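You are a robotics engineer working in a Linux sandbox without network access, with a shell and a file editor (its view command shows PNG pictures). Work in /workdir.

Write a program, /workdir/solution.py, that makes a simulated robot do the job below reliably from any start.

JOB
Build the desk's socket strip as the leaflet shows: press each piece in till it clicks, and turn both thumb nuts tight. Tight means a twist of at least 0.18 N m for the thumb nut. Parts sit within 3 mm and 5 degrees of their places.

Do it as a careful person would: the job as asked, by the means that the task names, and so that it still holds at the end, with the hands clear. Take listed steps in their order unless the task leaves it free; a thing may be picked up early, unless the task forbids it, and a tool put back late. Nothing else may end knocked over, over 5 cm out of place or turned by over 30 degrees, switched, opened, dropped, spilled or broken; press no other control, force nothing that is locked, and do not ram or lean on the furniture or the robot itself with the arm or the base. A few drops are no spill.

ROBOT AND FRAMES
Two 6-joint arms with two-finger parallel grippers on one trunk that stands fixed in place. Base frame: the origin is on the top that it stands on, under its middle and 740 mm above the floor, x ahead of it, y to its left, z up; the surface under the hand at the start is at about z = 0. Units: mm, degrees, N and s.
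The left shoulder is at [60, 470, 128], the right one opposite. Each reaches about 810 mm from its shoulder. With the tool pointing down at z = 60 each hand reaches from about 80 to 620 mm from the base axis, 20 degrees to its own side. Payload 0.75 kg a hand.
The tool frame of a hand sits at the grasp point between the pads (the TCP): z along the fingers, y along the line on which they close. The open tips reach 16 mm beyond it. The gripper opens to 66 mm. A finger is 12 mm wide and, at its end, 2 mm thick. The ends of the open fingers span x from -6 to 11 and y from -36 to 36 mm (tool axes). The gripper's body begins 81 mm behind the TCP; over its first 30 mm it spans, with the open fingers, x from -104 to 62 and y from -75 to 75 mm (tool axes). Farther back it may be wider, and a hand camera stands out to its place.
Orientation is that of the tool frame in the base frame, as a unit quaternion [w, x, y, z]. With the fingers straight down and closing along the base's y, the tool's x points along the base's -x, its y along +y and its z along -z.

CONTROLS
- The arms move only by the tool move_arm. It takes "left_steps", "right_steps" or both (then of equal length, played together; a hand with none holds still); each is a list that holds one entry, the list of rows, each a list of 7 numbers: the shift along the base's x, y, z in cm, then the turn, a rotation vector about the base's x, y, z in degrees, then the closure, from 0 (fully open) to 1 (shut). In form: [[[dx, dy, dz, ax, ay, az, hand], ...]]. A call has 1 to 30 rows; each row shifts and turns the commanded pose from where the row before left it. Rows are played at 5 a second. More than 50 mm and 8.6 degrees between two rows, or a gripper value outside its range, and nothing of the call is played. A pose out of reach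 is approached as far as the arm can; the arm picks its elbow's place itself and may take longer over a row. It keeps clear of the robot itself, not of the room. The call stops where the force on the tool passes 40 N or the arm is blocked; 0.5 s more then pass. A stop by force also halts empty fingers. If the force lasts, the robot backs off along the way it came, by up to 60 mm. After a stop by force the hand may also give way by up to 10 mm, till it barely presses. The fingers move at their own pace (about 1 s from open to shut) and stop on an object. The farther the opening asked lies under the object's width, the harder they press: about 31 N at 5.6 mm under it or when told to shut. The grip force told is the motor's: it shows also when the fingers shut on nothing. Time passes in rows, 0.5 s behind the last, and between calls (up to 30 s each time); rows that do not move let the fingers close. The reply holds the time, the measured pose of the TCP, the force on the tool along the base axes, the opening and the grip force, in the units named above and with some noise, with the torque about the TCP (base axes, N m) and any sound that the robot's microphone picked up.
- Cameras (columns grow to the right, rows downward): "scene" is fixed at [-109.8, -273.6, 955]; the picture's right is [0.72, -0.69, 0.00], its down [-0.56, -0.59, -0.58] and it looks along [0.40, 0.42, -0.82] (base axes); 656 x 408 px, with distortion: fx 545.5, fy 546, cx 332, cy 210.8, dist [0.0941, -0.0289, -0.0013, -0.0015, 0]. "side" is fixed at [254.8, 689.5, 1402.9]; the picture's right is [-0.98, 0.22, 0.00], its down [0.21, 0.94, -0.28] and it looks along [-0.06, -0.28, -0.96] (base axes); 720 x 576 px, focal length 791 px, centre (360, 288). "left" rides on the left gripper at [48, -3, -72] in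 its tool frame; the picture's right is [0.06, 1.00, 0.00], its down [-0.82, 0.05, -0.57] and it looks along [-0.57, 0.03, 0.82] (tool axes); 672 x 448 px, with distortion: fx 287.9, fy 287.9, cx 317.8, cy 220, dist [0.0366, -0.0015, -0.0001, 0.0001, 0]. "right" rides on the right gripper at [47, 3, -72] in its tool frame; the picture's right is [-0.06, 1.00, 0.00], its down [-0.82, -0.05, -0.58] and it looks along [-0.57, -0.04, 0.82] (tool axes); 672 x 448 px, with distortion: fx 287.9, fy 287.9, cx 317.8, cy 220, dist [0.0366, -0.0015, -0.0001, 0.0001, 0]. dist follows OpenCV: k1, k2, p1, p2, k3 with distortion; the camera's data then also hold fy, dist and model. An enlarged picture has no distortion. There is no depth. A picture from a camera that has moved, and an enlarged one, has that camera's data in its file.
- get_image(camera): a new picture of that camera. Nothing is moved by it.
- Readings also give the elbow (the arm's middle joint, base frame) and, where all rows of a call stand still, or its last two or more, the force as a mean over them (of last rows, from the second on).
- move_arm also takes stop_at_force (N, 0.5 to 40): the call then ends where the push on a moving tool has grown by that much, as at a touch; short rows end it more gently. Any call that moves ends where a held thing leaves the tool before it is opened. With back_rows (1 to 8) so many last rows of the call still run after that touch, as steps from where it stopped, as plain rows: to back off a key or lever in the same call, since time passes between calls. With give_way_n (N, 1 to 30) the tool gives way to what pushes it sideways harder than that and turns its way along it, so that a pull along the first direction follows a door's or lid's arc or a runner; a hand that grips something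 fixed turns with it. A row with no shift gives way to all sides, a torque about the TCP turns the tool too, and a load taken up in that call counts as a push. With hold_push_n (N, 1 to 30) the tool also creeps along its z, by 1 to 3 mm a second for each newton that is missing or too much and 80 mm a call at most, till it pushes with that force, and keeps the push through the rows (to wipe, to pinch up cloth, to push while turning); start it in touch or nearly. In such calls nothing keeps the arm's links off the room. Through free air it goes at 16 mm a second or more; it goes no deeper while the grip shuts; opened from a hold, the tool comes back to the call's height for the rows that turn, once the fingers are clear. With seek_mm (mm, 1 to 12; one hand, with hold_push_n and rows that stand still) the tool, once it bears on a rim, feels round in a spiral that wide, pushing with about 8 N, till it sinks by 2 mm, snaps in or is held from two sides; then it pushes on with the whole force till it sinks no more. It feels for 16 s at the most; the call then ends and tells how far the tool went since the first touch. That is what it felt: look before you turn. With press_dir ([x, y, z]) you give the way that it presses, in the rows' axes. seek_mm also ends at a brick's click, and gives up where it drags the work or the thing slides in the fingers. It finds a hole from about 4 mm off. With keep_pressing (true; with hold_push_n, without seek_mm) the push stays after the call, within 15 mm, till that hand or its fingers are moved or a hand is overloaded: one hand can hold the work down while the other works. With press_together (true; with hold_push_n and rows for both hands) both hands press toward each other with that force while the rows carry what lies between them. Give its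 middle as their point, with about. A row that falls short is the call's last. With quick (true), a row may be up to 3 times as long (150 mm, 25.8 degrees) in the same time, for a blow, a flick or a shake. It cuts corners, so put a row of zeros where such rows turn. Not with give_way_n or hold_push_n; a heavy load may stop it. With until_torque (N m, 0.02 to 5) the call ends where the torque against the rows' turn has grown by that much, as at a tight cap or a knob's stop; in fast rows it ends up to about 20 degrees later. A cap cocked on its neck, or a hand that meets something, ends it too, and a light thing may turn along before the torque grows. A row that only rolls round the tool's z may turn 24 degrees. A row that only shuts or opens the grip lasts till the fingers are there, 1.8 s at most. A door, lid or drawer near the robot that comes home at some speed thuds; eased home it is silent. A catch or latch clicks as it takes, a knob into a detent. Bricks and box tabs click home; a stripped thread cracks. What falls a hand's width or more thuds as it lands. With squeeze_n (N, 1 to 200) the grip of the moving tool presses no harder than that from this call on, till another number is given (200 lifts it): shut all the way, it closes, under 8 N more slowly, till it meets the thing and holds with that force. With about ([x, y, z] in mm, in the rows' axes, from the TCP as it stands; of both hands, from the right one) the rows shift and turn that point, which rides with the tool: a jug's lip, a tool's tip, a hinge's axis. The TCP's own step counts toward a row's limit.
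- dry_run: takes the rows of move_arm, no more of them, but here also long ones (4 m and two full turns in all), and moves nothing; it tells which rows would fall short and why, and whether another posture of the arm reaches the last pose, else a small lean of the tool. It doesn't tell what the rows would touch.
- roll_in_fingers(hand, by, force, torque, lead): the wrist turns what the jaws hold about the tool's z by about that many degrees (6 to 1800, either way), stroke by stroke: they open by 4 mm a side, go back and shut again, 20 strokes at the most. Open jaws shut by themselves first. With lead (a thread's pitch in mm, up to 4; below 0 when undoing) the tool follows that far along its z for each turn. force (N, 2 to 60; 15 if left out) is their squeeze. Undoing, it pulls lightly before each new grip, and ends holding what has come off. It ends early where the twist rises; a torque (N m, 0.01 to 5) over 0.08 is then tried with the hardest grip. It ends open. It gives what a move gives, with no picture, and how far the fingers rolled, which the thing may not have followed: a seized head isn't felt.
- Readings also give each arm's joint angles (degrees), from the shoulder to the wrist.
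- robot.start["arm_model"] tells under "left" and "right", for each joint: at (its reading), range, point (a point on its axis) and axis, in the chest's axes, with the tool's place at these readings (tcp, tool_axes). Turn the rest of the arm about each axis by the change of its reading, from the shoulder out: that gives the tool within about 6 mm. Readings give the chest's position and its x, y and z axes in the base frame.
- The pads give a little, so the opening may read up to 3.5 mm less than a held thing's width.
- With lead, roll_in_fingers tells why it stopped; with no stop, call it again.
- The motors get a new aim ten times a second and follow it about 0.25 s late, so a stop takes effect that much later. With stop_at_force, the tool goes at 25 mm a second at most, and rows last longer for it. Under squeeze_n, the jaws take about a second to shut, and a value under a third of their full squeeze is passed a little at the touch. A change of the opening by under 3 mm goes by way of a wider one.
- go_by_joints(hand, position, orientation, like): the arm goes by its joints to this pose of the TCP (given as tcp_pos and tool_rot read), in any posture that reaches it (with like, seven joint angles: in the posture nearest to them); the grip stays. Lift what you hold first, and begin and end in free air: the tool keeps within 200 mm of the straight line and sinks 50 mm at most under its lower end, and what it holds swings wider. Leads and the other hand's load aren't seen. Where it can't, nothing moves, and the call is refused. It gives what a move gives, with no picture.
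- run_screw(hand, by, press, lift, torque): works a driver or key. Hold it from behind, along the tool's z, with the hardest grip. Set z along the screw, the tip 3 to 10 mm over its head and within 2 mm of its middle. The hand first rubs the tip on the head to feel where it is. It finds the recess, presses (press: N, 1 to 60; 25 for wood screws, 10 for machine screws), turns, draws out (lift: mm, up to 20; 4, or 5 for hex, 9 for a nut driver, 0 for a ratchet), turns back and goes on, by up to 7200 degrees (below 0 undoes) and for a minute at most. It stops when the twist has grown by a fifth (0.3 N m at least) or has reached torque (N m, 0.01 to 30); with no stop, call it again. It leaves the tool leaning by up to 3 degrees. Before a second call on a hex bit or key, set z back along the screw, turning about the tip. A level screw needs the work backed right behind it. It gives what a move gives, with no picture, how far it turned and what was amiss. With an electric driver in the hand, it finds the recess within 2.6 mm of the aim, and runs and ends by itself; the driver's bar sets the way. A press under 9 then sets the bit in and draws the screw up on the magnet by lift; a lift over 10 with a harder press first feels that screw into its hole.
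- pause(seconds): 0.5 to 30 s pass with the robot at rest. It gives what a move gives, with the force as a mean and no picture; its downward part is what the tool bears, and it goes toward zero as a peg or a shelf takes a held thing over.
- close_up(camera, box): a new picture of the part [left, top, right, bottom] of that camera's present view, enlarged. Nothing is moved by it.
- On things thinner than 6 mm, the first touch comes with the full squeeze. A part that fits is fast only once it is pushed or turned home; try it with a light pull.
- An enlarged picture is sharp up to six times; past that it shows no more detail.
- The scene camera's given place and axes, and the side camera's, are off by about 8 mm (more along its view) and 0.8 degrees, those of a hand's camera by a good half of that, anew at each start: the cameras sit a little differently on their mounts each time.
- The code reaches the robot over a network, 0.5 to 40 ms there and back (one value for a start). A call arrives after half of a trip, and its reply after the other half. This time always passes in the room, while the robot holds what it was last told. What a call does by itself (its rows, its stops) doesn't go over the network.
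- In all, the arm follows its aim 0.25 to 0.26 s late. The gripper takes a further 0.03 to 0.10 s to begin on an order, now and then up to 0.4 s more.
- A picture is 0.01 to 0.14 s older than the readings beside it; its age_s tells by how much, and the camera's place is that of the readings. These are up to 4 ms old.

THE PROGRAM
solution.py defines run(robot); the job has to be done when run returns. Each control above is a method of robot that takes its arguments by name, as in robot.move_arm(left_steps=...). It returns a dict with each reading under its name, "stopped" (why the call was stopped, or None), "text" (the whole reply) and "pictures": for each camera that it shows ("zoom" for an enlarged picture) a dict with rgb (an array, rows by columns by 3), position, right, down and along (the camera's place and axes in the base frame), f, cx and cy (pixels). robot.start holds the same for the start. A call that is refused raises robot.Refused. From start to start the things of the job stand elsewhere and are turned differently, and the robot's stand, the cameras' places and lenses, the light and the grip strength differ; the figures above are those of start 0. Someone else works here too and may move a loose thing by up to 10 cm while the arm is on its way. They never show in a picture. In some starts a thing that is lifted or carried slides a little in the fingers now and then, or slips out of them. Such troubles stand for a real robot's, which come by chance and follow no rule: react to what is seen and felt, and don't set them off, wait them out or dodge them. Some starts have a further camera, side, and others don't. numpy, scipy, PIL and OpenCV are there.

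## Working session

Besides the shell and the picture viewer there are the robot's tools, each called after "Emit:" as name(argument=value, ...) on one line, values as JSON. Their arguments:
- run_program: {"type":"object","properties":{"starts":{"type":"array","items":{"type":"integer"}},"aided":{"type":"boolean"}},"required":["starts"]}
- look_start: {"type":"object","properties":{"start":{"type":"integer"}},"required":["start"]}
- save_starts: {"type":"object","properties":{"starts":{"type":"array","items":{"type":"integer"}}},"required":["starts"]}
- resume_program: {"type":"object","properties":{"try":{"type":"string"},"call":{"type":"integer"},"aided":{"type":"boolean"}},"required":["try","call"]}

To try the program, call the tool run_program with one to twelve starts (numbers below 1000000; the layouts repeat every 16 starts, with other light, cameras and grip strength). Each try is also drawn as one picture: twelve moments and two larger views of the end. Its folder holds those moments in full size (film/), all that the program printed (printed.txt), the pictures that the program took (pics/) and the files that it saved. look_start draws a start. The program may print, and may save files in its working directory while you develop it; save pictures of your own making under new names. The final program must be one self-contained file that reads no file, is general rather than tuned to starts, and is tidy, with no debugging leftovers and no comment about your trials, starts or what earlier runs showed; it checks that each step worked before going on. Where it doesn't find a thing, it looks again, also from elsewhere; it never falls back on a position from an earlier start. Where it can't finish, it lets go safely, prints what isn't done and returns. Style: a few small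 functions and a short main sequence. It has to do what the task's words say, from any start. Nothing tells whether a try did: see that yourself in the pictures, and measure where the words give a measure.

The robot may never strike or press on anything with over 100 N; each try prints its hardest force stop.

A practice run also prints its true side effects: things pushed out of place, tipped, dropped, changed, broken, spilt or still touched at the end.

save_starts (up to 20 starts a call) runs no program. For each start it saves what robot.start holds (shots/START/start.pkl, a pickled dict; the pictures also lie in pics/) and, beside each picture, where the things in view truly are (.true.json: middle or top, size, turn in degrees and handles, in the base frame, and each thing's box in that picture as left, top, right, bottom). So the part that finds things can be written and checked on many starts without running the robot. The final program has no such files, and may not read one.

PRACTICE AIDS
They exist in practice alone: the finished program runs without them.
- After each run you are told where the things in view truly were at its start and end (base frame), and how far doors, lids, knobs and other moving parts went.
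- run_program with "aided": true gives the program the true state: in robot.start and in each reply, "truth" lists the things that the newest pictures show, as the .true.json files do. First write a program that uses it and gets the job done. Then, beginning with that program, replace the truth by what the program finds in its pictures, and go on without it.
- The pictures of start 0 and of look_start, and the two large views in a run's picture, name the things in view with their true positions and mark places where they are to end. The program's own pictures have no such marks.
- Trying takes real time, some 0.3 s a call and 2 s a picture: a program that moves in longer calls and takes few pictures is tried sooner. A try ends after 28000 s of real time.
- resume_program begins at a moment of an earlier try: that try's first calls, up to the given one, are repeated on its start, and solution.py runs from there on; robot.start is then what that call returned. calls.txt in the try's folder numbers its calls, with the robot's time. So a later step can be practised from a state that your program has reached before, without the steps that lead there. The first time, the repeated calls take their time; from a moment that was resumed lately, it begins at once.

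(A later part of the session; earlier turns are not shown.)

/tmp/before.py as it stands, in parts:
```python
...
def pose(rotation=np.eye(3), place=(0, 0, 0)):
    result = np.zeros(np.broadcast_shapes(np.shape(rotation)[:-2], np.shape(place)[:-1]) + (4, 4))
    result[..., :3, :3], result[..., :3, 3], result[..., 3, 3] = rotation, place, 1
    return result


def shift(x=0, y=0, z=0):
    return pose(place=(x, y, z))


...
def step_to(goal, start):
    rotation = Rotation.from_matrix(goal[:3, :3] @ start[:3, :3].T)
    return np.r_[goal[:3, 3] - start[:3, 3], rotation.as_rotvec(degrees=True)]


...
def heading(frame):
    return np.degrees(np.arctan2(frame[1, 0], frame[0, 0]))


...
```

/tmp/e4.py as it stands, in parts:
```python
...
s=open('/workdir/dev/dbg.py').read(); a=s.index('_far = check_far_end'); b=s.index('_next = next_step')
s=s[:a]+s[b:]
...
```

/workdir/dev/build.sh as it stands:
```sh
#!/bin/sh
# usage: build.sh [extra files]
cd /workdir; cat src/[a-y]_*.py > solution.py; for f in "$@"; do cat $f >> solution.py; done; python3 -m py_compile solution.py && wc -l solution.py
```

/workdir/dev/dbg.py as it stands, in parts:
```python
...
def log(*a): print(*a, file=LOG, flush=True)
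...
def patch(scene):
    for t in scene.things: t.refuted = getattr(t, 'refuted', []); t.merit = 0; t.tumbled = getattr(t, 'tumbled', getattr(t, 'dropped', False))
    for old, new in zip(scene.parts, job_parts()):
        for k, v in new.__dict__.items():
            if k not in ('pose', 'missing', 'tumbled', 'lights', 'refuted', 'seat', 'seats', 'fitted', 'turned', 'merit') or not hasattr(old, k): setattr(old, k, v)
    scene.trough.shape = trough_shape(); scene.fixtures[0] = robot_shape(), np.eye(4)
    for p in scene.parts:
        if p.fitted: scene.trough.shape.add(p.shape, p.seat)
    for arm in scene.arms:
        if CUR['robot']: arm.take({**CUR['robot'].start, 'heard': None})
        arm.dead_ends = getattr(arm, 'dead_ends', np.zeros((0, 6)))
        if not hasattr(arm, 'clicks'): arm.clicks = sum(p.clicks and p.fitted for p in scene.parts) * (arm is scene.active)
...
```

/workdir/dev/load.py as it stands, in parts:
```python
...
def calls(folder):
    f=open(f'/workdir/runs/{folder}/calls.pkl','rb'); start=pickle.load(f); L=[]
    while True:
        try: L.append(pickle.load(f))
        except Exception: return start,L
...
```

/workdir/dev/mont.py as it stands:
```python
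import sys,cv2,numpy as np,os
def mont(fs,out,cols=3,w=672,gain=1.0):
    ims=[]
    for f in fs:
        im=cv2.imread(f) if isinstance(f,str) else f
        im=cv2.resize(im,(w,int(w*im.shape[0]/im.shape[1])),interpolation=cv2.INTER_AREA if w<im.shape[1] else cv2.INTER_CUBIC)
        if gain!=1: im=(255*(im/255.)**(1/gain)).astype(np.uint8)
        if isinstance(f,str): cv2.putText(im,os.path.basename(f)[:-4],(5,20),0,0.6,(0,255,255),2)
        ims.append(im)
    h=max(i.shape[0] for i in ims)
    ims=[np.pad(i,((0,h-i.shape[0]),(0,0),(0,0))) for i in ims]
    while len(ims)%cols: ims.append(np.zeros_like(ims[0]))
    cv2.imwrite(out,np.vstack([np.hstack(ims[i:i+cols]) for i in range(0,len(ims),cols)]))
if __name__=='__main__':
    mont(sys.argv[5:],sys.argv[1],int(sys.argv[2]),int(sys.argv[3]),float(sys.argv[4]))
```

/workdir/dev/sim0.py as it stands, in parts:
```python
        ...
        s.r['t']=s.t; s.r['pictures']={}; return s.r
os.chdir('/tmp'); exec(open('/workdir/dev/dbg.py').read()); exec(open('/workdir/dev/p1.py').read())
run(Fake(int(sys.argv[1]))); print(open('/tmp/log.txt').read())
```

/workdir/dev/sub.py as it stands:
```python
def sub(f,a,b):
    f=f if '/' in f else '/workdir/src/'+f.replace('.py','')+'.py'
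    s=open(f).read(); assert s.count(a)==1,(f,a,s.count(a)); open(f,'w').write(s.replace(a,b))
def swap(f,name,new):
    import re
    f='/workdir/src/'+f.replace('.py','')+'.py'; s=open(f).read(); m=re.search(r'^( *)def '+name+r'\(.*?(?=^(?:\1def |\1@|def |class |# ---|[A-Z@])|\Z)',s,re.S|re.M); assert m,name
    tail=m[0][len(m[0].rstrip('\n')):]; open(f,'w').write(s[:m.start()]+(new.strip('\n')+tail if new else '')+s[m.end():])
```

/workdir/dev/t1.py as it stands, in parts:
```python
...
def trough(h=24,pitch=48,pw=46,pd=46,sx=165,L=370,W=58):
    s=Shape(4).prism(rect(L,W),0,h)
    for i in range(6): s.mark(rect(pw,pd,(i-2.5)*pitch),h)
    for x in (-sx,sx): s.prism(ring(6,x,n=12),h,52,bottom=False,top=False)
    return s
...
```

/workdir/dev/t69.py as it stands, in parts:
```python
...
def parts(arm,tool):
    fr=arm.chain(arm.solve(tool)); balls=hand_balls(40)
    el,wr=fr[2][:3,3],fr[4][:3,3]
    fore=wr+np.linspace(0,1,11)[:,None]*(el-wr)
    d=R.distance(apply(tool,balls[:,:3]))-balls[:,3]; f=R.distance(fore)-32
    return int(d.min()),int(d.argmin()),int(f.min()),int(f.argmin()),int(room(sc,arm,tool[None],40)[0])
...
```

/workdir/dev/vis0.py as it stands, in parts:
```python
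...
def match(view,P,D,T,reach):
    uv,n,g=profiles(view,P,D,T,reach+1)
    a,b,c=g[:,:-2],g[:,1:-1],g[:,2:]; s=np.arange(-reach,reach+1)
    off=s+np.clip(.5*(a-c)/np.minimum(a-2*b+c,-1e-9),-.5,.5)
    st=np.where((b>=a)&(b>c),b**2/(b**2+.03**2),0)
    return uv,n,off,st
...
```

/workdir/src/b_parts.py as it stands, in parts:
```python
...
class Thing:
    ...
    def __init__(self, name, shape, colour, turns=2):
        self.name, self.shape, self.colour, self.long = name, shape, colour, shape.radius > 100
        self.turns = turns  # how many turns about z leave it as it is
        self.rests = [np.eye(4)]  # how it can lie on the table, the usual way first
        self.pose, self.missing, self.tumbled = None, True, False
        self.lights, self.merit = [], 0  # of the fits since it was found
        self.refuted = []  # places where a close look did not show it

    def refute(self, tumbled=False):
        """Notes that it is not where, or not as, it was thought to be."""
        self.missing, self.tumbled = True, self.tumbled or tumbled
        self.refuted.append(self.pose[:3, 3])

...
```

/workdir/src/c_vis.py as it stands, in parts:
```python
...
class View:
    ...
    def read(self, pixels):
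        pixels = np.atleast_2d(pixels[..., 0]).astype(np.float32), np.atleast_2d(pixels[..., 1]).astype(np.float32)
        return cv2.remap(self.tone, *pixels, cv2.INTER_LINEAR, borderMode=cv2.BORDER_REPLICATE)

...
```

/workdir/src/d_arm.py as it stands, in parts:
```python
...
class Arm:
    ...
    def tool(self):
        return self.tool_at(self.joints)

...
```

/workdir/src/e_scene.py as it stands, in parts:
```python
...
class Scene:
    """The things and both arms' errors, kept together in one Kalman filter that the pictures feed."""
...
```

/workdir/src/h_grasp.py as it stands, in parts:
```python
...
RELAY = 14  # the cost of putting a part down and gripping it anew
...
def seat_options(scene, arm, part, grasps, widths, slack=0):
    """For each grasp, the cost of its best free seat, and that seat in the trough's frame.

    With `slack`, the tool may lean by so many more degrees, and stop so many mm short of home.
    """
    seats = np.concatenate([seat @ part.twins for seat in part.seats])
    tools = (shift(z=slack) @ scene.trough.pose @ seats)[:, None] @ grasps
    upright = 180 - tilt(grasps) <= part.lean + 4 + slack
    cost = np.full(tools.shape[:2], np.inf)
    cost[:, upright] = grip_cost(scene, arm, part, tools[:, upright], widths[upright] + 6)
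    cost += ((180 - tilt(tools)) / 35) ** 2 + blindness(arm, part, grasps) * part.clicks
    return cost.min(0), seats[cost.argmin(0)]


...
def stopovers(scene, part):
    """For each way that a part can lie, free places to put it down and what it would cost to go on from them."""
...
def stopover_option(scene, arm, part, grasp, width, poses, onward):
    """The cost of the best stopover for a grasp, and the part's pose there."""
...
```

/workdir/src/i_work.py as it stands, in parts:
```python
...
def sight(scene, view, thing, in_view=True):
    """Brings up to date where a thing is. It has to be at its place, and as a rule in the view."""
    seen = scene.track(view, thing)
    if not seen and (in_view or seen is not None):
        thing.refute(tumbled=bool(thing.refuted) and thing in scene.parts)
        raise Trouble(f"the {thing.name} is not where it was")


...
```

```bash
cd /workdir && cat > dev/t81.py <<'EOF'
import glob,re,collections,numpy as np
R=collections.defaultdict(list)
for f in sorted(glob.glob('/workdir/runs/0[34][0-9]_*/log.txt')):
    if int(f.split('/')[-2][:3])<34: continue
    part=phase=None
    for l in open(f):
        if l.startswith('== cp'): part=' '.join(l.split()[3:]); phase=None
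        m=re.match(r' (\w+) #',l)
        if m: phase=m[1]; side=l.split()[3] if len(l.split())>3 else ''
        m=re.match(r'\s+(f\S+) trough s(\S+) c(\S+) sh(\S+) m(\S+)',l)
        if m and phase in('line_up','height_in_seat','push_home'): R[part,phase].append((float(m[2])+.4*float(m[3]),float(m[2]),float(m[3]),float(m[4]),float(m[5]),f.split('/')[-2],m[1]))
for k,v in R.items():
    a=np.array([x[0] for x in v]); print(k,len(v),np.percentile(a,[0,2,10,50]).round(2))
for x in sorted((x+k for k,v in R.items() for x in v))[:25]: print(x)
EOF
python3 dev/t81.py; grep -c "trough is not where" runs/0[34]*/printed.txt | grep -v ":0"
```

```text
('black switch module', 'line_up') 111 [0.98 0.99 1.04 1.11]
('black switch module', 'height_in_seat') 37 [1.07 1.07 1.1  1.16]
('grey fuse module', 'line_up') 111 [0.92 0.94 1.03 1.11]
('grey fuse module', 'height_in_seat') 37 [1.02 1.03 1.06 1.13]
('white socket module', 'line_up') 111 [0.96 1.   1.08 1.19]
('white socket module', 'height_in_seat') 37 [1.05 1.09 1.14 1.2 ]
('red socket module', 'line_up') 111 [0.97 1.   1.08 1.14]
('red socket module', 'height_in_seat') 37 [1.07 1.09 1.1  1.2 ]
('green charging module', 'line_up') 111 [0.99 1.03 1.12 1.21]
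('green charging module', 'height_in_seat') 37 [1.08 1.09 1.14 1.22]
('blue network module', 'line_up') 111 [1.07 1.1  1.18 1.28]
('blue network module', 'height_in_seat') 37 [1.08 1.1  1.14 1.24]
('face frame', 'line_up') 111 [1.   1.03 1.06 1.16]
('face frame', 'height_in_seat') 37 [0.99 1.   1.04 1.11]
('thumb nut', 'line_up') 229 [0.75 0.9  1.01 1.16]
('thumb nut', 'height_in_seat') 822 [0.92 0.99 1.05 1.14]
('yellow network insert', 'line_up') 222 [0.98 1.02 1.05 1.13]
('yellow network insert', 'height_in_seat') 76 [0.99 1.04 1.08 1.15]
('yellow network insert', 'push_home') 45 [0.9  1.01 1.04 1.13]
('orange fuse carrier', 'line_up') 111 [0.85 0.92 0.99 1.13]
('orange fuse carrier', 'height_in_seat') 37 [0.97 1.   1.04 1.14]
('white charger', 'line_up') 114 [0.89 0.92 0.98 1.07]
('white charger', 'height_in_seat') 37 [0.95 0.96 1.01 1.12]
('black charger', 'line_up') 124 [0.82 0.86 0.92 1.01]
('black charger', 'height_in_seat') 36 [0.94 0.95 0.99 1.06]
('white socket module', 'push_home') 2 [1.11 1.11 1.11 1.13]
('black charger', 'push_home') 17 [1.   1.01 1.07 1.16]
('white charger', 'push_home') 11 [0.98 1.   1.09 1.12]
('grey fuse module', 'push_home') 7 [1.09 1.09 1.09 1.16]
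('black switch module', 'push_home') 4 [1.12 1.12 1.12 1.15]
('orange fuse carrier', 'push_home') 4 [1.01 1.01 1.01 1.05]
('green charging module', 'push_home') 4 [1.12 1.12 1.14 1.18]
('blue network module', 'push_home') 1 [1.2 1.2 1.2 1.2]
('red socket module', 'push_home') 2 [1.15 1.15 1.15 1.15]
(0.75, 0.53, 0.55, 0.36, 1.6, '038_start100', 'f365_142.jpg', 'thumb nut', 'line_up')
(0.784, 0.5, 0.71, 0.29, 2.4, '038_start100', 'f348_138.jpg', 'thumb nut', 'line_up')
(0.816, 0.58, 0.59, 0.34, 2.5, '038_start100', 'f333_132.jpg', 'thumb nut', 'line_up')
(0.8160000000000001, 0.54, 0.69, 0.27, 3.5, '039_start107', 'f772_295.jpg', 'black charger', 'line_up')
(0.836, 0.6, 0.59, 0.16, 2.0, '035_start85', 'f805_298.jpg', 'black charger', 'line_up')
(0.848, 0.58, 0.67, 0.8, 6.3, '039_start107', 'f694_246.jpg', 'orange fuse carrier', 'line_up')
(0.852, 0.6, 0.63, 0.09, 0.7, '035_start85', 'f803_296.jpg', 'black charger', 'line_up')
(0.866, 0.61, 0.64, 0.2, 3.6, '040_start138', 'f878_329.jpg', 'black charger', 'line_up')
(0.8720000000000001, 0.56, 0.78, 0.08, -0.7, '040_start112', 'f756_305.jpg', 'black charger', 'line_up')
(0.8739999999999999, 0.59, 0.71, 0.8, 6.2, '040_start134', 'f727_261.jpg', 'orange fuse carrier', 'line_up')
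(0.878, 0.61, 0.67, 0.33, 3.1, '040_start138', 'f497_176.jpg', 'thumb nut', 'line_up')
(0.8839999999999999, 0.6, 0.71, 0.18, 2.7, '040_start112', 'f760_307.jpg', 'black charger', 'line_up')
(0.884, 0.62, 0.66, 0.3, 3.8, '040_start138', 'f882_331.jpg', 'black charger', 'line_up')
(0.888, 0.58, 0.77, 0.23, 4.7, '039_start107', 'f767_292.jpg', 'black charger', 'line_up')
(0.89, 0.59, 0.75, 0.16, 3.2, '035_start93', 'f1108_378.jpg', 'black charger', 'line_up')
(0.894, 0.57, 0.81, 0.21, 4.0, '039_start111', 'f484_174.jpg', 'thumb nut', 'line_up')
(0.894, 0.57, 0.81, 0.27, 4.0, '038_start97', 'f762_269.jpg', 'white charger', 'line_up')
(0.8959999999999999, 0.6, 0.74, 0.3, 5.3, '040_start116', 'f921_360.jpg', 'black charger', 'line_up')
(0.902, 0.59, 0.78, 0.08, 1.3, '040_start116', 'f916_354.jpg', 'black charger', 'line_up')
(0.902, 0.59, 0.78, 0.31, 4.5, '039_start111', 'f477_169.jpg', 'thumb nut', 'line_up')
(0.9039999999999999, 0.62, 0.71, 0.5, 5.0, '040_start138', 'f489_172.jpg', 'thumb nut', 'line_up')
(0.9040000000000001, 0.56, 0.86, 0.27, 3.5, '038_start100', 'f730_246.jpg', 'yellow network insert', 'push_home')
(0.9059999999999999, 0.61, 0.74, 0.3, 5.6, '040_start116', 'f918_357.jpg', 'black charger', 'line_up')
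(0.9119999999999999, 0.58, 0.83, 0.05, 2.8, '039_start125', 'f784_281.jpg', 'white charger', 'line_up')
(0.9119999999999999, 0.62, 0.73, 0.38, 4.6, '040_start138', 'f491_174.jpg', 'thumb nut', 'line_up')
runs/038_start100/printed.txt:2
runs/041_start168/printed.txt:6
```

```bash
cd /workdir && for b in 038 039 040 041; do echo "== $b"; cat runs/${b}_*/printed.txt | grep Trouble | sed 's/stopped in row.*hand)//; s/; the comm.*//' | sort | uniq -c | sort -rn; done
cd dev && python3 - <<'EOF'
from sub import *
sub('b_parts','''        self.refuted = []  # places where a close look did not show it
''','''        self.refuted = []  # places where a close look did not show it
        self.unseen_from = []  # and the tool's poses at such looks
''')
sub('i_work','''        thing.refute(tumbled=bool(thing.refuted) and thing in scene.parts)
''','''        thing.refute(tumbled=bool(thing.refuted) and thing in scene.parts)
        thing.unseen_from.append(view.tool)
''')
sub('h_grasp','''    return cost.min(0), seats[cost.argmin(0)]
''','''    for blind in scene.trough.unseen_from:
        cost += 5 * (norm((tools - blind) * [1, 1, 1, 0.01], axis=(2, 3)) < 1.1)
    return cost.min(0), seats[cost.argmin(0)]
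''')
sub('/workdir/dev/dbg.py',"t.merit = 0; t.tumbled","t.merit = 0; t.unseen_from = getattr(t, 'unseen_from', []); t.tumbled")
EOF
grep -n "^== cp" ../runs/042_start168/log.txt | sed -n 20,45p
```

```text
== 038
      3 Trouble: the thumb nut is not where it was.
      2 Trouble: the trough is not where it was.
      2 Trouble: the right arm was stopped: : the held thing left the tool
      2 Trouble: neither hand can get at the orange fuse carrier.
      1 Trouble: there is no clear way for the left hand.
      1 Trouble: the orange fuse carrier is not where it was.
      1 Trouble: the left arm was stopped: : the held thing left the tool
      1 Trouble: the fingers did not get down around the yellow network insert.
== 039
      4 Trouble: the fingers did not get down around the yellow network insert.
      1 Trouble: the orange fuse carrier is not where it was.
      1 Trouble: the left arm was stopped: : the held thing left the tool
      1 Trouble: the green charging module is not where it was.
      1 Trouble: the fingers did not get down around the orange fuse carrier.
      1 Trouble: the face frame does not sit in the fingers as it should.
== 040
      3 Trouble: the fingers did not get down around the orange fuse carrier.
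      2 Trouble: the thumb nut is not where it was.
      1 Trouble: the white charger did not go in.
      1 Trouble: the thumb nut did not go in.
      1 Trouble: the red socket module is not where it was.
      1 Trouble: the left arm was stopped: : the held thing left the tool
      1 Trouble: the grey fuse module is not where it was.
      1 Trouble: the blue network module is not where it was.
== 041
      6 Trouble: the trough is not where it was.
      3 Trouble: the thumb nut did not go in.
      3 Trouble: the left arm was stopped: : the held thing left the tool
      2 Trouble: the thumb nut is not where it was.
      2 Trouble: the right arm was stopped: : the held thing left the tool
      1 Trouble: the yellow network insert is not where it was.
      1 Trouble: the white socket module does not sit in the fingers as it should.
      1 Trouble: the white charger did not go in.
      1 Trouble: the green charging module does not sit in the fingers as it should.
      1 Trouble: the fingers did not get down around the yellow network insert.
      1 Trouble: the black switch module is not where it was.
178:== cp205 cpu=19 blue network module
183:== cp206 cpu=19 face frame
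191:== cp215 cpu=20 face frame
219:== cp241 cpu=21 face frame
224:== cp242 cpu=21 thumb nut
230:== cp251 cpu=22 thumb nut
253:== cp272 cpu=23 thumb nut
332:== cp377 cpu=25 thumb nut
337:== cp386 cpu=25 thumb nut
361:== cp409 cpu=27 thumb nut
440:== cp506 cpu=29 yellow network insert
447:== cp515 cpu=29 yellow network insert
463:== cp546 cpu=30 yellow network insert
471:== cp555 cpu=30 yellow network insert
478:== cp563 cpu=31 yellow network insert
496:== cp585 cpu=32 yellow network insert
504:== cp594 cpu=32 orange fuse carrier
510:== cp603 cpu=35 orange fuse carrier
515:== cp612 cpu=39 orange fuse carrier
520:== cp622 cpu=40 orange fuse carrier
534:== cp645 cpu=41 orange fuse carrier
539:== cp646 cpu=41 white charger
551:== cp655 cpu=42 white charger
556:== cp663 cpu=43 white charger
567:== cp673 cpu=44 white charger
584:== cp698 cpu=45 white charger
```

```bash
cd /workdir && for s in 162 163 165; do echo == $s; python3 - <<EOF
import glob,json
fs=sorted(glob.glob('runs/041_start$s/pics/*_zoom.json'),key=lambda f:int(f.split('/')[-1].split('_')[0]))
T=[l.split() for l in open('runs/041_start$s/calls.txt') if 'close_up' in l]
print(' '.join(f"{f.split('/')[-1].split('_')[0]}#{t[0]}:{json.load(open(f))['position'][2]:.0f}" for f,t in zip(fs,T) if 230<int(t[0])<620))
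EOF
done
```

```text
== 162
268#234:150 270#236:156 272#238:141 275#241:135 286#251:159 288#253:140 290#255:96 295#260:130 296#261:130 298#263:170 299#264:170 301#266:160 302#267:160 307#271:152 308#272:152 315#279:117 316#280:117 317#281:117 318#282:117 321#285:162 325#288:127 327#290:94 333#296:131 336#299:111 346#308:135 348#310:95 360#321:133 362#323:163 364#325:151 367#328:143 374#335:133 377#338:176 381#342:156 399#359:171 408#367:165 417#376:168 429#387:167 439#397:165 449#406:169 460#417:163 473#429:163 493#449:197 495#451:136 497#453:99 503#458:135 505#460:168 507#462:154 518#473:143 529#483:131 532#486:172 535#489:75 542#496:79 544#498:37 549#503:72 552#505:131 559#512:137 561#514:98 566#519:131 568#521:163 570#523:154 575#528:143 581#534:134 584#537:176 590#542:159 606#558:166 616#568:165 626#577:165 635#586:165 644#595:164 654#604:164 663#613:161
== 163
270#236:160 272#238:137 274#240:99 281#247:128 282#248:128 284#250:167 285#251:167 287#253:156 288#254:156 292#258:146 293#259:146 300#265:112 301#266:112 302#267:112 303#268:112 306#271:157 309#274:134 312#276:96 317#281:128 319#283:163 321#285:154 325#289:143 350#312:130 353#315:168 355#317:168 357#319:156 370#332:154 379#340:139 383#344:184 387#348:160 398#358:173 408#368:169 421#380:168 431#389:167 442#400:169 451#408:164 459#416:167 471#427:164 484#440:199 488#443:138 490#445:101 505#460:134 507#462:163 509#464:148 512#467:141 524#479:131 528#482:173 532#486:163 542#496:167 552#505:168 561#514:166 570#523:168 580#532:166 589#541:165 599#550:164 608#559:165 619#570:204 623#573:158 625#575:116 629#579:152 631#581:187 633#583:169 638#588:154 653#602:177 656#605:156 658#607:109 664#613:146 666#615:175 668#617:157
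== 165
271#237:158 274#239:139 276#241:102 284#249:132 285#250:132 287#252:171 288#253:171 290#255:158 291#256:158 303#268:143 304#269:143 314#278:115 315#279:115 316#280:115 317#281:115 320#284:161 324#287:131 326#289:95 331#294:128 333#296:163 335#298:155 339#302:145 349#311:136 352#314:178 356#318:164 367#328:170 382#342:168 391#351:169 402#361:169 417#376:167 427#385:165 438#395:165 448#405:166 461#417:201 463#419:137 465#421:94 470#426:129 472#428:119 482#437:135 484#439:100 489#444:135 492#447:164 494#449:150 498#453:141 510#464:139 513#467:185 515#469:168 517#471:156 520#474:142 529#482:139 532#485:182 536#489:161 546#499:167 563#515:164 573#525:166 583#535:166 593#544:166 603#554:164 613#563:162 623#573:163 639#589:202 643#592:136 645#594:89 649#598:126 652#601:152 654#603:148 658#607:134 669#618:157
```

```bash
cd /workdir && python3 - <<'EOF'
import sys; sys.path.insert(0,'dev')
from mont import mont
import cv2
L=[(162,(503,505,507,518,529,532)),(163,(317,319,321,325,350,353)),(163,(355,357,370,379,383,387)),(165,(489,492,494,498,510,513)),(165,(515,517,520,529,532,536)),(162,(535,542,544,549,552,559))]
ims=[]
for s,ns in L:
    for n in ns:
        im=cv2.imread(f'runs/041_start{s}/pics/{n}_zoom.png')[70:290,190:470]; im=cv2.resize(im,None,fx=1,fy=1); cv2.putText(im,f'{s}:{n}',(3,15),0,.5,(0,255,255),1); ims.append(im)
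mont(ims,'v/a.png',6,260,1.2)
EOF
```

```text
(no output)
```

View /workdir/v/a.png

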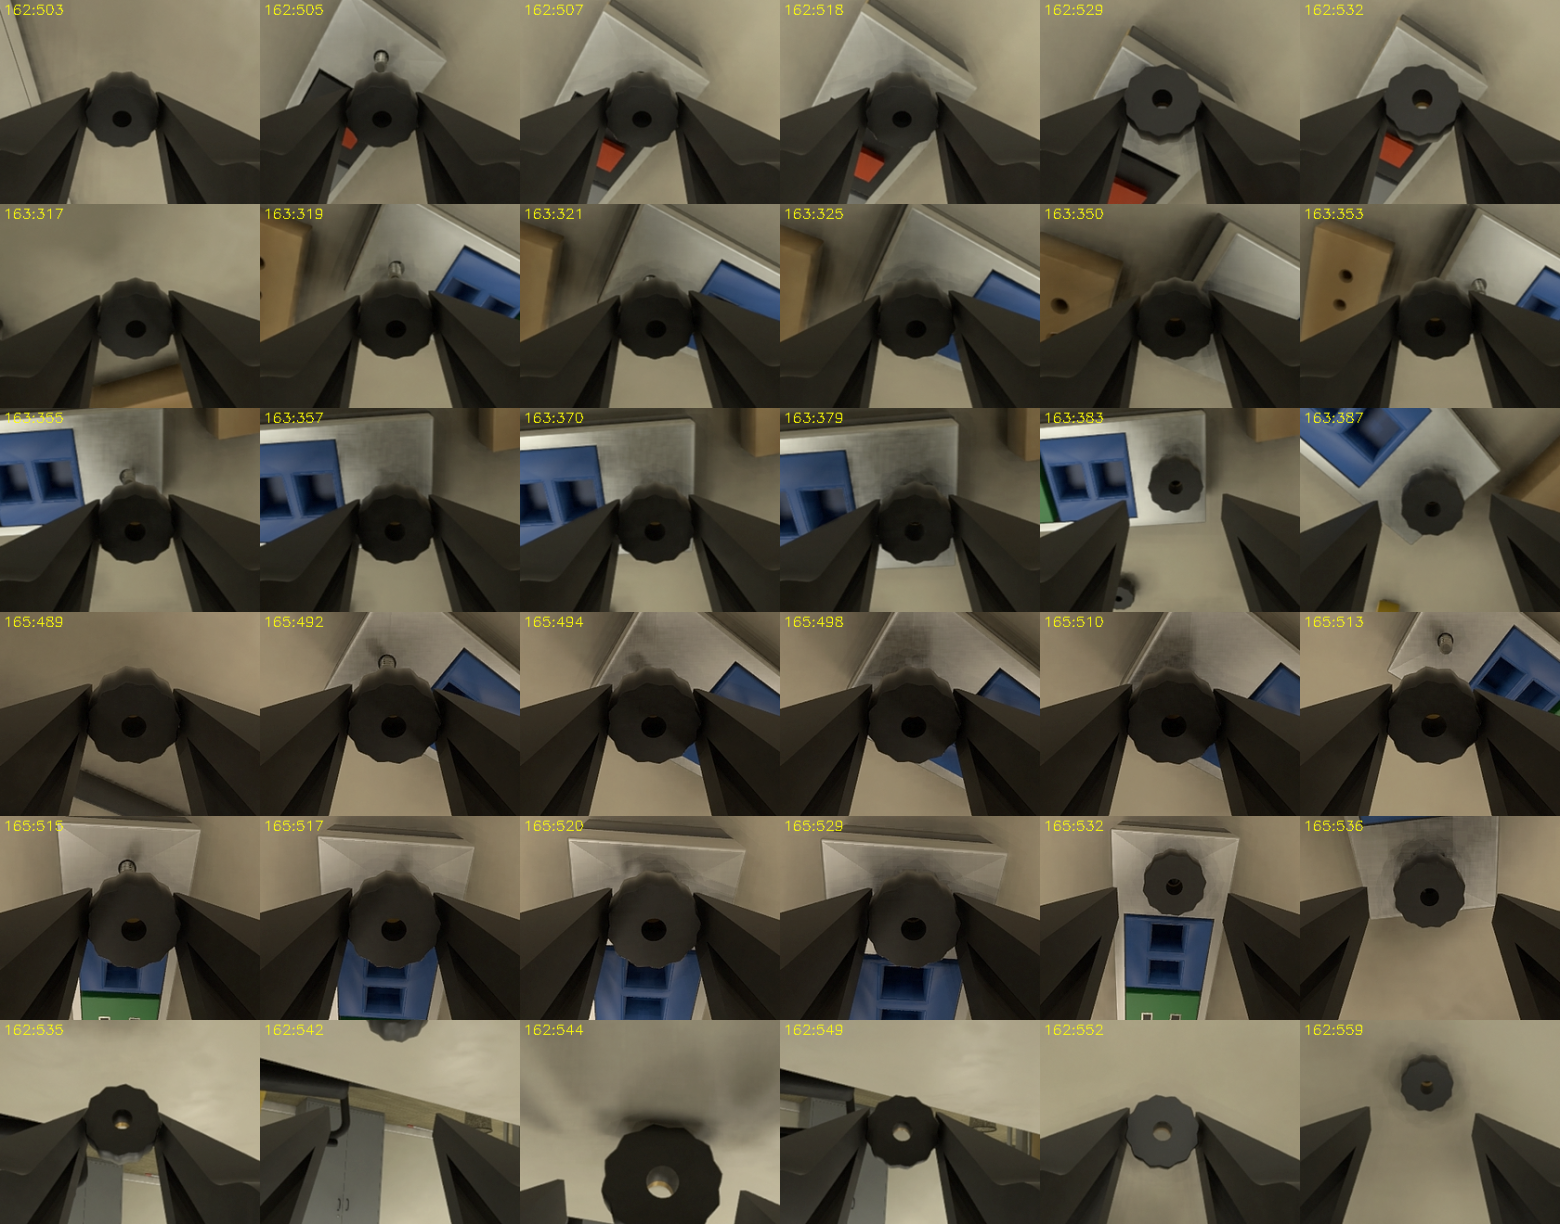

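```bash
cd /workdir && cat > dev/cfg_blind.py <<'EOF'
RESUME='/workdir/runs/042_start168/cp251.pkl'; UPTO=11
_track = Scene.track; FIRST = {}
def track(self, view, thing):
    held = view.arm.held
    if thing is self.trough and held in (self.parts[7], self.parts[9]) and view.tool[2, 3] < 120:
        first = FIRST.setdefault(held, view.tool)
        d = step_to(first, view.tool)
        if norm(d[3:]) < 15 and norm(d[:2]) < 50:
            log('   forced blind', heading(view.tool)); return False
    return _track(self, view, thing)
Scene.track = track
EOF
dev/build.sh dev/dbg.py dev/cfg_blind.py
```

```text
1889 solution.py
```

Emit:
resume_program(try="042_start168", call=251)

```text
start 168: the program crashed; ended at 858 s after 294 calls; force stops 0; side effects: strip insert0 is still touched; picture: runs/043_start168/film.png
truly, at the start (base frame, mm): socket trough middle [296.0, 101.0, 26.0], turned -90.0 degrees; face frame middle [384.0, 129.0, 8.0], turned -86.0 degrees; black switch module middle [480.0, 314.0, 19.0], turned -158.0 degrees; grey fuse module middle [99.0, 310.0, 17.0], turned 100.0 degrees; white socket module middle [613.0, 409.0, 17.0], turned -28.0 degrees; red socket module middle [217.0, 499.0, 17.0], turned -164.0 degrees; green charging module middle [419.0, 403.0, 17.0], turned 163.0 degrees; blue network module middle [294.0, 414.0, 17.0], turned 139.0 degrees; thumb nut middle [505.0, -164.0, 8.0], turned -151.0 degrees; yellow network insert middle [465.0, 166.0, 15.0], turned 162.0 degrees; thumb nut middle [114.0, 30.0, 8.0], turned -126.0 degrees; yellow network insert middle [173.0, -60.0, 15.0], turned 173.0 degrees; white charger middle [359.0, -205.0, 12.0], turned -136.0 degrees; black charger middle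 [118.0, -243.0, 12.0], turned -160.0 degrees; orange fuse carrier middle [418.0, -156.0, 23.0], turned -32.0 degrees; leaflet middle [629.0, 120.0, 133.0], turned -90.0 degrees
truly, at the end (base frame, mm): socket trough middle [294.0, 99.0, 26.0], turned -90.0 degrees; face frame middle [295.0, 100.0, 32.0], turned -90.0 degrees; black switch module middle [295.0, 222.0, 27.0], turned -90.0 degrees; grey fuse module middle [295.0, 173.0, 26.0], turned 89.0 degrees; white socket module middle [294.0, 124.0, 25.0], turned -90.0 degrees; red socket module middle [294.0, 75.0, 25.0], turned 90.0 degrees; green charging module middle [294.0, 26.0, 25.0], turned 89.0 degrees; blue network module middle [294.0, -23.0, 25.0], turned 90.0 degrees; thumb nut middle [293.0, -69.0, 48.0], turned 149.0 degrees; yellow network insert middle [351.0, 136.0, 204.0], turned -87.0 degrees; thumb nut middle [295.0, 267.0, 48.0], turned 76.0 degrees; yellow network insert middle [173.0, -60.0, 15.0], turned 173.0 degrees; white charger middle [359.0, -205.0, 12.0], turned -136.0 degrees; black charger middle [118.0, -243.0, 12.0], turned -160.0 degrees; orange fuse carrier middle [418.0, -156.0, 23.0], turned -32.0 degrees; red label bottle middle [330.0, -428.0, 67.0], turned -90.0 degrees
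Trouble: the trough is not where it was.
Trouble: the trough is not where it was.
Traceback (most recent call last):
  File "solution.py", line 1876, in run
    try: _run(robot)
         ~~~~^^^^^^^
  File "solution.py", line 1758, in run
    finished = all(fit_part(scene, part) for part in scene.parts)
  File "solution.py", line 1758, in <genexpr>
    finished = all(fit_part(scene, part) for part in scene.parts)
                   ~~~~~~~~^^^^^^^^^^^^^
  File "solution.py", line 1752, in fit_part
    patience -= 1 if attempt(scene, next_step, part) else 3
                     ~~~~~~~^^^^^^^^^^^^^^^^^^^^^^^^
  File "solution.py", line 1740, in attempt
    action(scene, *arguments)
    ~~~~~~^^^^^^^^^^^^^^^^^^^
  File "solution.py", line 1856, in next_step
    _next(scene, part)
    ~~~~~^^^^^^^^^^^^^
  File "solution.py", line 1724, in next_step
    search(scene, scene.block if scene.unknown else scene.trough)
    ~~~~~~^^^^^^^^^^^^^^^^^^^^^^^^^^^^^^^^^^^^^^^^^^^^^^^^^^^^^^^
  File "solution.py", line 1838, in outer
    try: r = inner(scene, *a)
             ~~~~~^^^^^^^^^^^
  File "solution.py", line 1254, in search
    if not (views and scene.find(thing, views)):
                      ~~~~~~~~~~^^^^^^^^^^^^^^
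  File "solution.py", line 1826, in find
    CUR['quiet'] = 1; r = _find(self, thing, views, *a); CUR['quiet'] = 0; log('  find', where(thing)); return r
                          ~~~~~^^^^^^^^^^^^^^^^^^^^^^^^
  File "solution.py", line 1045, in find
    return self.regain_trough(views)
           ~~~~~~~~~~~~~~~~~~^^^^^^^
  File "solution.py", line 1032, in regain_trough
    if self.confirm(trough, last, FLAT, views) >= 0:
       ~~~~~~~~~~~~^^^^^^^^^^^^^^^^^^^^^^^^^^^
  File "solution.py", line 1024, in confirm
    votes = [self.track(view, thing) for view in views[:None if thing.long else 5]]
             ~~~~~~~~~~^^^^^^^^^^^^^
  File "solution.py", line 1883, in track
    if thing is self.trough and held in (self.parts[7], self.parts[9]) and view.tool[2, 3] < 120:
                                                                           ^^^^^^^^^
AttributeError: 'View' object has no attribute 'tool'
```

```bash
cd /workdir && grep -n "forced\|^== cp\|line_up\|press_in\|^!!\|   ->.*lean" runs/043_start168/log.txt | cut -c1-170 | head -40; python3 - <<'EOF'
import glob,json,numpy as np
for f in sorted(glob.glob('/workdir/runs/043_start168/pics/*zoom.json'))[:12]:
    d=json.load(open(f)); print(f[-14:],d['position'],round(np.degrees(np.arctan2(d['right'][1],d['right'][0]))))
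EOF
head -3 runs/043_start168/calls.txt; tail -3 runs/043_start168/calls.txt
```

```text
1:== cp251 cpu=1 thumb nut
3: line_up #252 t=0 right
6:   forced blind -179.17385143829347
7:!! #255 Trouble('the trough is not where it was')
9:== cp257 cpu=1 thumb nut
12:== cp265 cpu=2 thumb nut
15: line_up #268 t=411.6 right
22:   -> (array([ 0.2, -0.3, 10.5, -0. ,  0. , -0. ]), 'lean', 1)
23: press_in #279 t=423.6 right
33:== cp288 cpu=3 thumb nut
112:== cp384 cpu=5 thumb nut
116:   -> [('left', 'width', np.float64(26.0), 'gap', 24.8, 'lean', 1)]
117:== cp393 cpu=5 thumb nut
120: line_up #394 t=613.3 left
128:   -> (array([ 0. , -0.5,  9.7, -0.2,  0. ,  0.2]), 'lean', 1)
129: press_in #408 t=628.2 left
139:== cp419 cpu=6 thumb nut
218:== cp522 cpu=8 yellow network insert
224:   -> [('left', 'width', np.float64(15.0), 'gap', 13.8, 'lean', 1)]
225:== cp531 cpu=8 yellow network insert
227: line_up #532 t=821.5 left
229:   forced blind -0.644143772816362
230:!! #535 Trouble('the trough is not where it was')
232:== cp537 cpu=8 yellow network insert
234:!! #545 AttributeError("'View' object has no attribute 'tool'")
/288_zoom.json [541.2, -194.0, 128.4] -127
/291_zoom.json [256.7, -65.7, 167.8] 83
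/297_zoom.json [282.9, 232.2, 284.6] 88
/299_zoom.json [206.9, 26.0, 290.6] 120
/302_zoom.json [413.5, 140.5, 286.0] -80
/306_zoom.json [254.7, -460.1, 326.4] 82
/308_zoom.json [311.4, -115.8, 161.1] -158
/310_zoom.json [319.1, -111.7, 153.4] -157
/313_zoom.json [320.9, -110.5, 146.1] -156
/323_zoom.json [319.4, -109.8, 135.5] -156
/327_zoom.json [320.1, -111.3, 177.3] -156
/331_zoom.json [343.9, -50.2, 163.5] -65
1 0.1 s close_up
2 0.2 s close_up
3 2.5 s move_arm
543 854.2 s move_arm
544 858.0 s move_arm
545 858.0 s close_up
```

```bash
cd /workdir/dev && cat cpl.py && cat > t82.py <<'EOF'
from cpl import *
import re
for folder in ('043_start168','042_start168','040_start138'):
  L=open(f'/workdir/runs/{folder}/log.txt').read()
  for m in re.finditer(r'== cp(\d+) [^\n]*\n(?:     [^\n]*\n)* line_up',L):
    sc=load_cp(folder,int(m[1])); arm=[a for a in sc.arms if a.held][0]; part=arm.held; out=[]
    for k in range(8):
        (cost,),(seat,)=seat_options(sc,arm,part,arm.grasp[None],np.array([arm.width]),slack=3)
        if cost>RELAY+8:
            oc,at=stopover_option(sc,arm,part,arm.grasp,arm.width,*stopovers(sc,part))
            if oc<cost: out.append(f'relay {oc:.0f}<{cost:.0f}'); break
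        tool=sc.trough.pose@shift(z=part.entry+24)@seat@arm.grasp; out.append(f'{heading(tool):.0f}({cost:.0f})'); sc.trough.unseen_from.append(tool)
    print(folder,part.name,arm.side,*out)
EOF
```

```text
# loads a checkpoint into the current source
from load import *
import load
def restore(folder,cp):
    G=load.__dict__; src=open('/workdir/dev/dbg.py').read()
    a=src.index('def object_of'); b=src.index('def checkpoint'); c=src.index('def patch'); d=src.index('_run, _Scene')
    G['CUR']={'robot':None}; exec(src[a:b]+src[c:d],G)
    sc=G['object_of'](pickle.load(open(f'/workdir/runs/{folder}/cp{cp}.pkl','rb')),{}); G['patch'](sc); sc.fixtures[0]=(robot_shape(),np.eye(4)); return sc
```

```bash
cd /workdir/dev && sed -i 's/load_cp/restore/' t82.py && python3 t82.py 2>&1 | tail -40
```

```text
043_start168 thumb nut right -60(1) -120(1) 120(1) -180(1) 0(1) -60(6) -120(6) 120(6)
043_start168 thumb nut right -60(1) -120(1) 120(1) 0(1) -60(6) -120(6) 120(6) -180(6)
043_start168 thumb nut left 120(1) 60(1) -120(1) -180(1) 0(2) -60(3) 120(6) 60(6)
043_start168 yellow network insert left -0(1) -0(6) 180(6) -0(11) 180(11) -0(16) 180(16) -0(21)
042_start168 black switch module left -180(2) 0(2) -180(7) 0(7) -180(12) 0(12) -180(17) 0(17)
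042_start168 grey fuse module left 90(2) -90(2) 90(7) -90(7) 90(12) -90(12) 90(17) -90(17)
042_start168 white socket module left 90(1) -90(2) 90(6) -90(7) 90(11) -90(12) 90(16) -90(17)
042_start168 red socket module left 90(2) -90(2) 90(7) -90(7) 90(12) -90(12) 90(17) -90(17)
042_start168 green charging module left 90(1) -90(2) 90(6) -90(7) 90(11) -90(12) 90(16) -90(17)
042_start168 blue network module left 90(2) -90(2) 90(7) -90(7) 90(12) -90(12) 90(17) -90(17)
042_start168 face frame left 90(1) -90(1) 90(6) -90(6) 90(11) -90(11) 90(16) -90(16)
042_start168 thumb nut right -60(1) -120(1) 120(1) -180(1) 0(1) -60(6) -120(6) 120(6)
042_start168 thumb nut left 121(1) 61(1) -119(1) -179(1) 1(2) -59(3) 121(6) 61(6)
042_start168 yellow network insert left -0(1) 180(1) -0(6) 180(6) -0(11) 180(11) -0(16) 180(16)
042_start168 yellow network insert left 90(2) 90(7) 90(12) 90(17) 90(22) relay 17<27
042_start168 orange fuse carrier left 120(1) -180(1) 60(1) -120(1) 0(1) 120(6) -180(6) 60(6)
042_start168 white charger left -0(9) -180(11) -0(14) -180(16) -0(19) -180(21) -0(24) -180(26)
042_start168 black charger left -180(10) -180(15) -180(20) -180(25) -180(30) -180(35) relay 38<40
040_start138 black switch module left 118(1) 118(6) 118(11) 118(16) 118(21) relay 17<26
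040_start138 grey fuse module left 118(1) 118(6) 118(11) 118(16) 118(21) relay 20<26
040_start138 white socket module left 118(1) 118(6) 118(11) 118(16) 118(21) relay 20<26
040_start138 red socket module left 118(1) 118(6) 118(11) 118(16) 118(21) relay 22<26
040_start138 green charging module left 118(1) 118(6) 118(11) 118(16) 118(21) relay 22<26
040_start138 blue network module left 118(1) -62(5) 118(6) -62(10) 118(11) -62(15) 118(16) -62(20)
040_start138 face frame left 118(1) 118(6) 118(11) 118(16) 118(21) relay 25<26
040_start138 thumb nut right -62(1) 148(1) -152(1) -2(1) 88(2) -62(6) 148(6) -152(6)
040_start138 thumb nut left 89(2) 149(2) 29(2) -31(2) -151(2) -91(5) 89(7) 149(7)
040_start138 yellow network insert left 28(1) -152(1) 28(6) -152(6) 28(11) -152(11) 28(16) -152(16)
040_start138 yellow network insert left 118(1) -62(5) 118(6) -62(10) 118(11) -62(15) 118(16) -62(20)
040_start138 orange fuse carrier right -92(1) -152(1) -32(1) 148(1) 28(2) 88(5) -92(6) -152(6)
040_start138 white charger left 28(8) -152(9) 28(13) -152(14) 28(18) -152(19) 28(23) -152(24)
040_start138 black charger left 28(10) 28(15) 28(20) 28(25) 28(30) 28(35) relay 37<40
```

```bash
cd /workdir && cp -r src dev/src_v10 && dev/build.sh && awk 'length>120' solution.py | wc -l && diff dev/solution_clean_v9.py solution.py; cp solution.py dev/solution_clean_v10.py
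```

```text
1764 solution.py
0
303a304
>         self.unseen_from = []  # and the tool's poses at such looks
1328a1330,1331
>     for blind in scene.trough.unseen_from:
>         cost += 5 * (norm((tools - blind) * [1, 1, 1, 0.01], axis=(2, 3)) < 1.1)
1404a1408
>         thing.unseen_from.append(view.tool)
```

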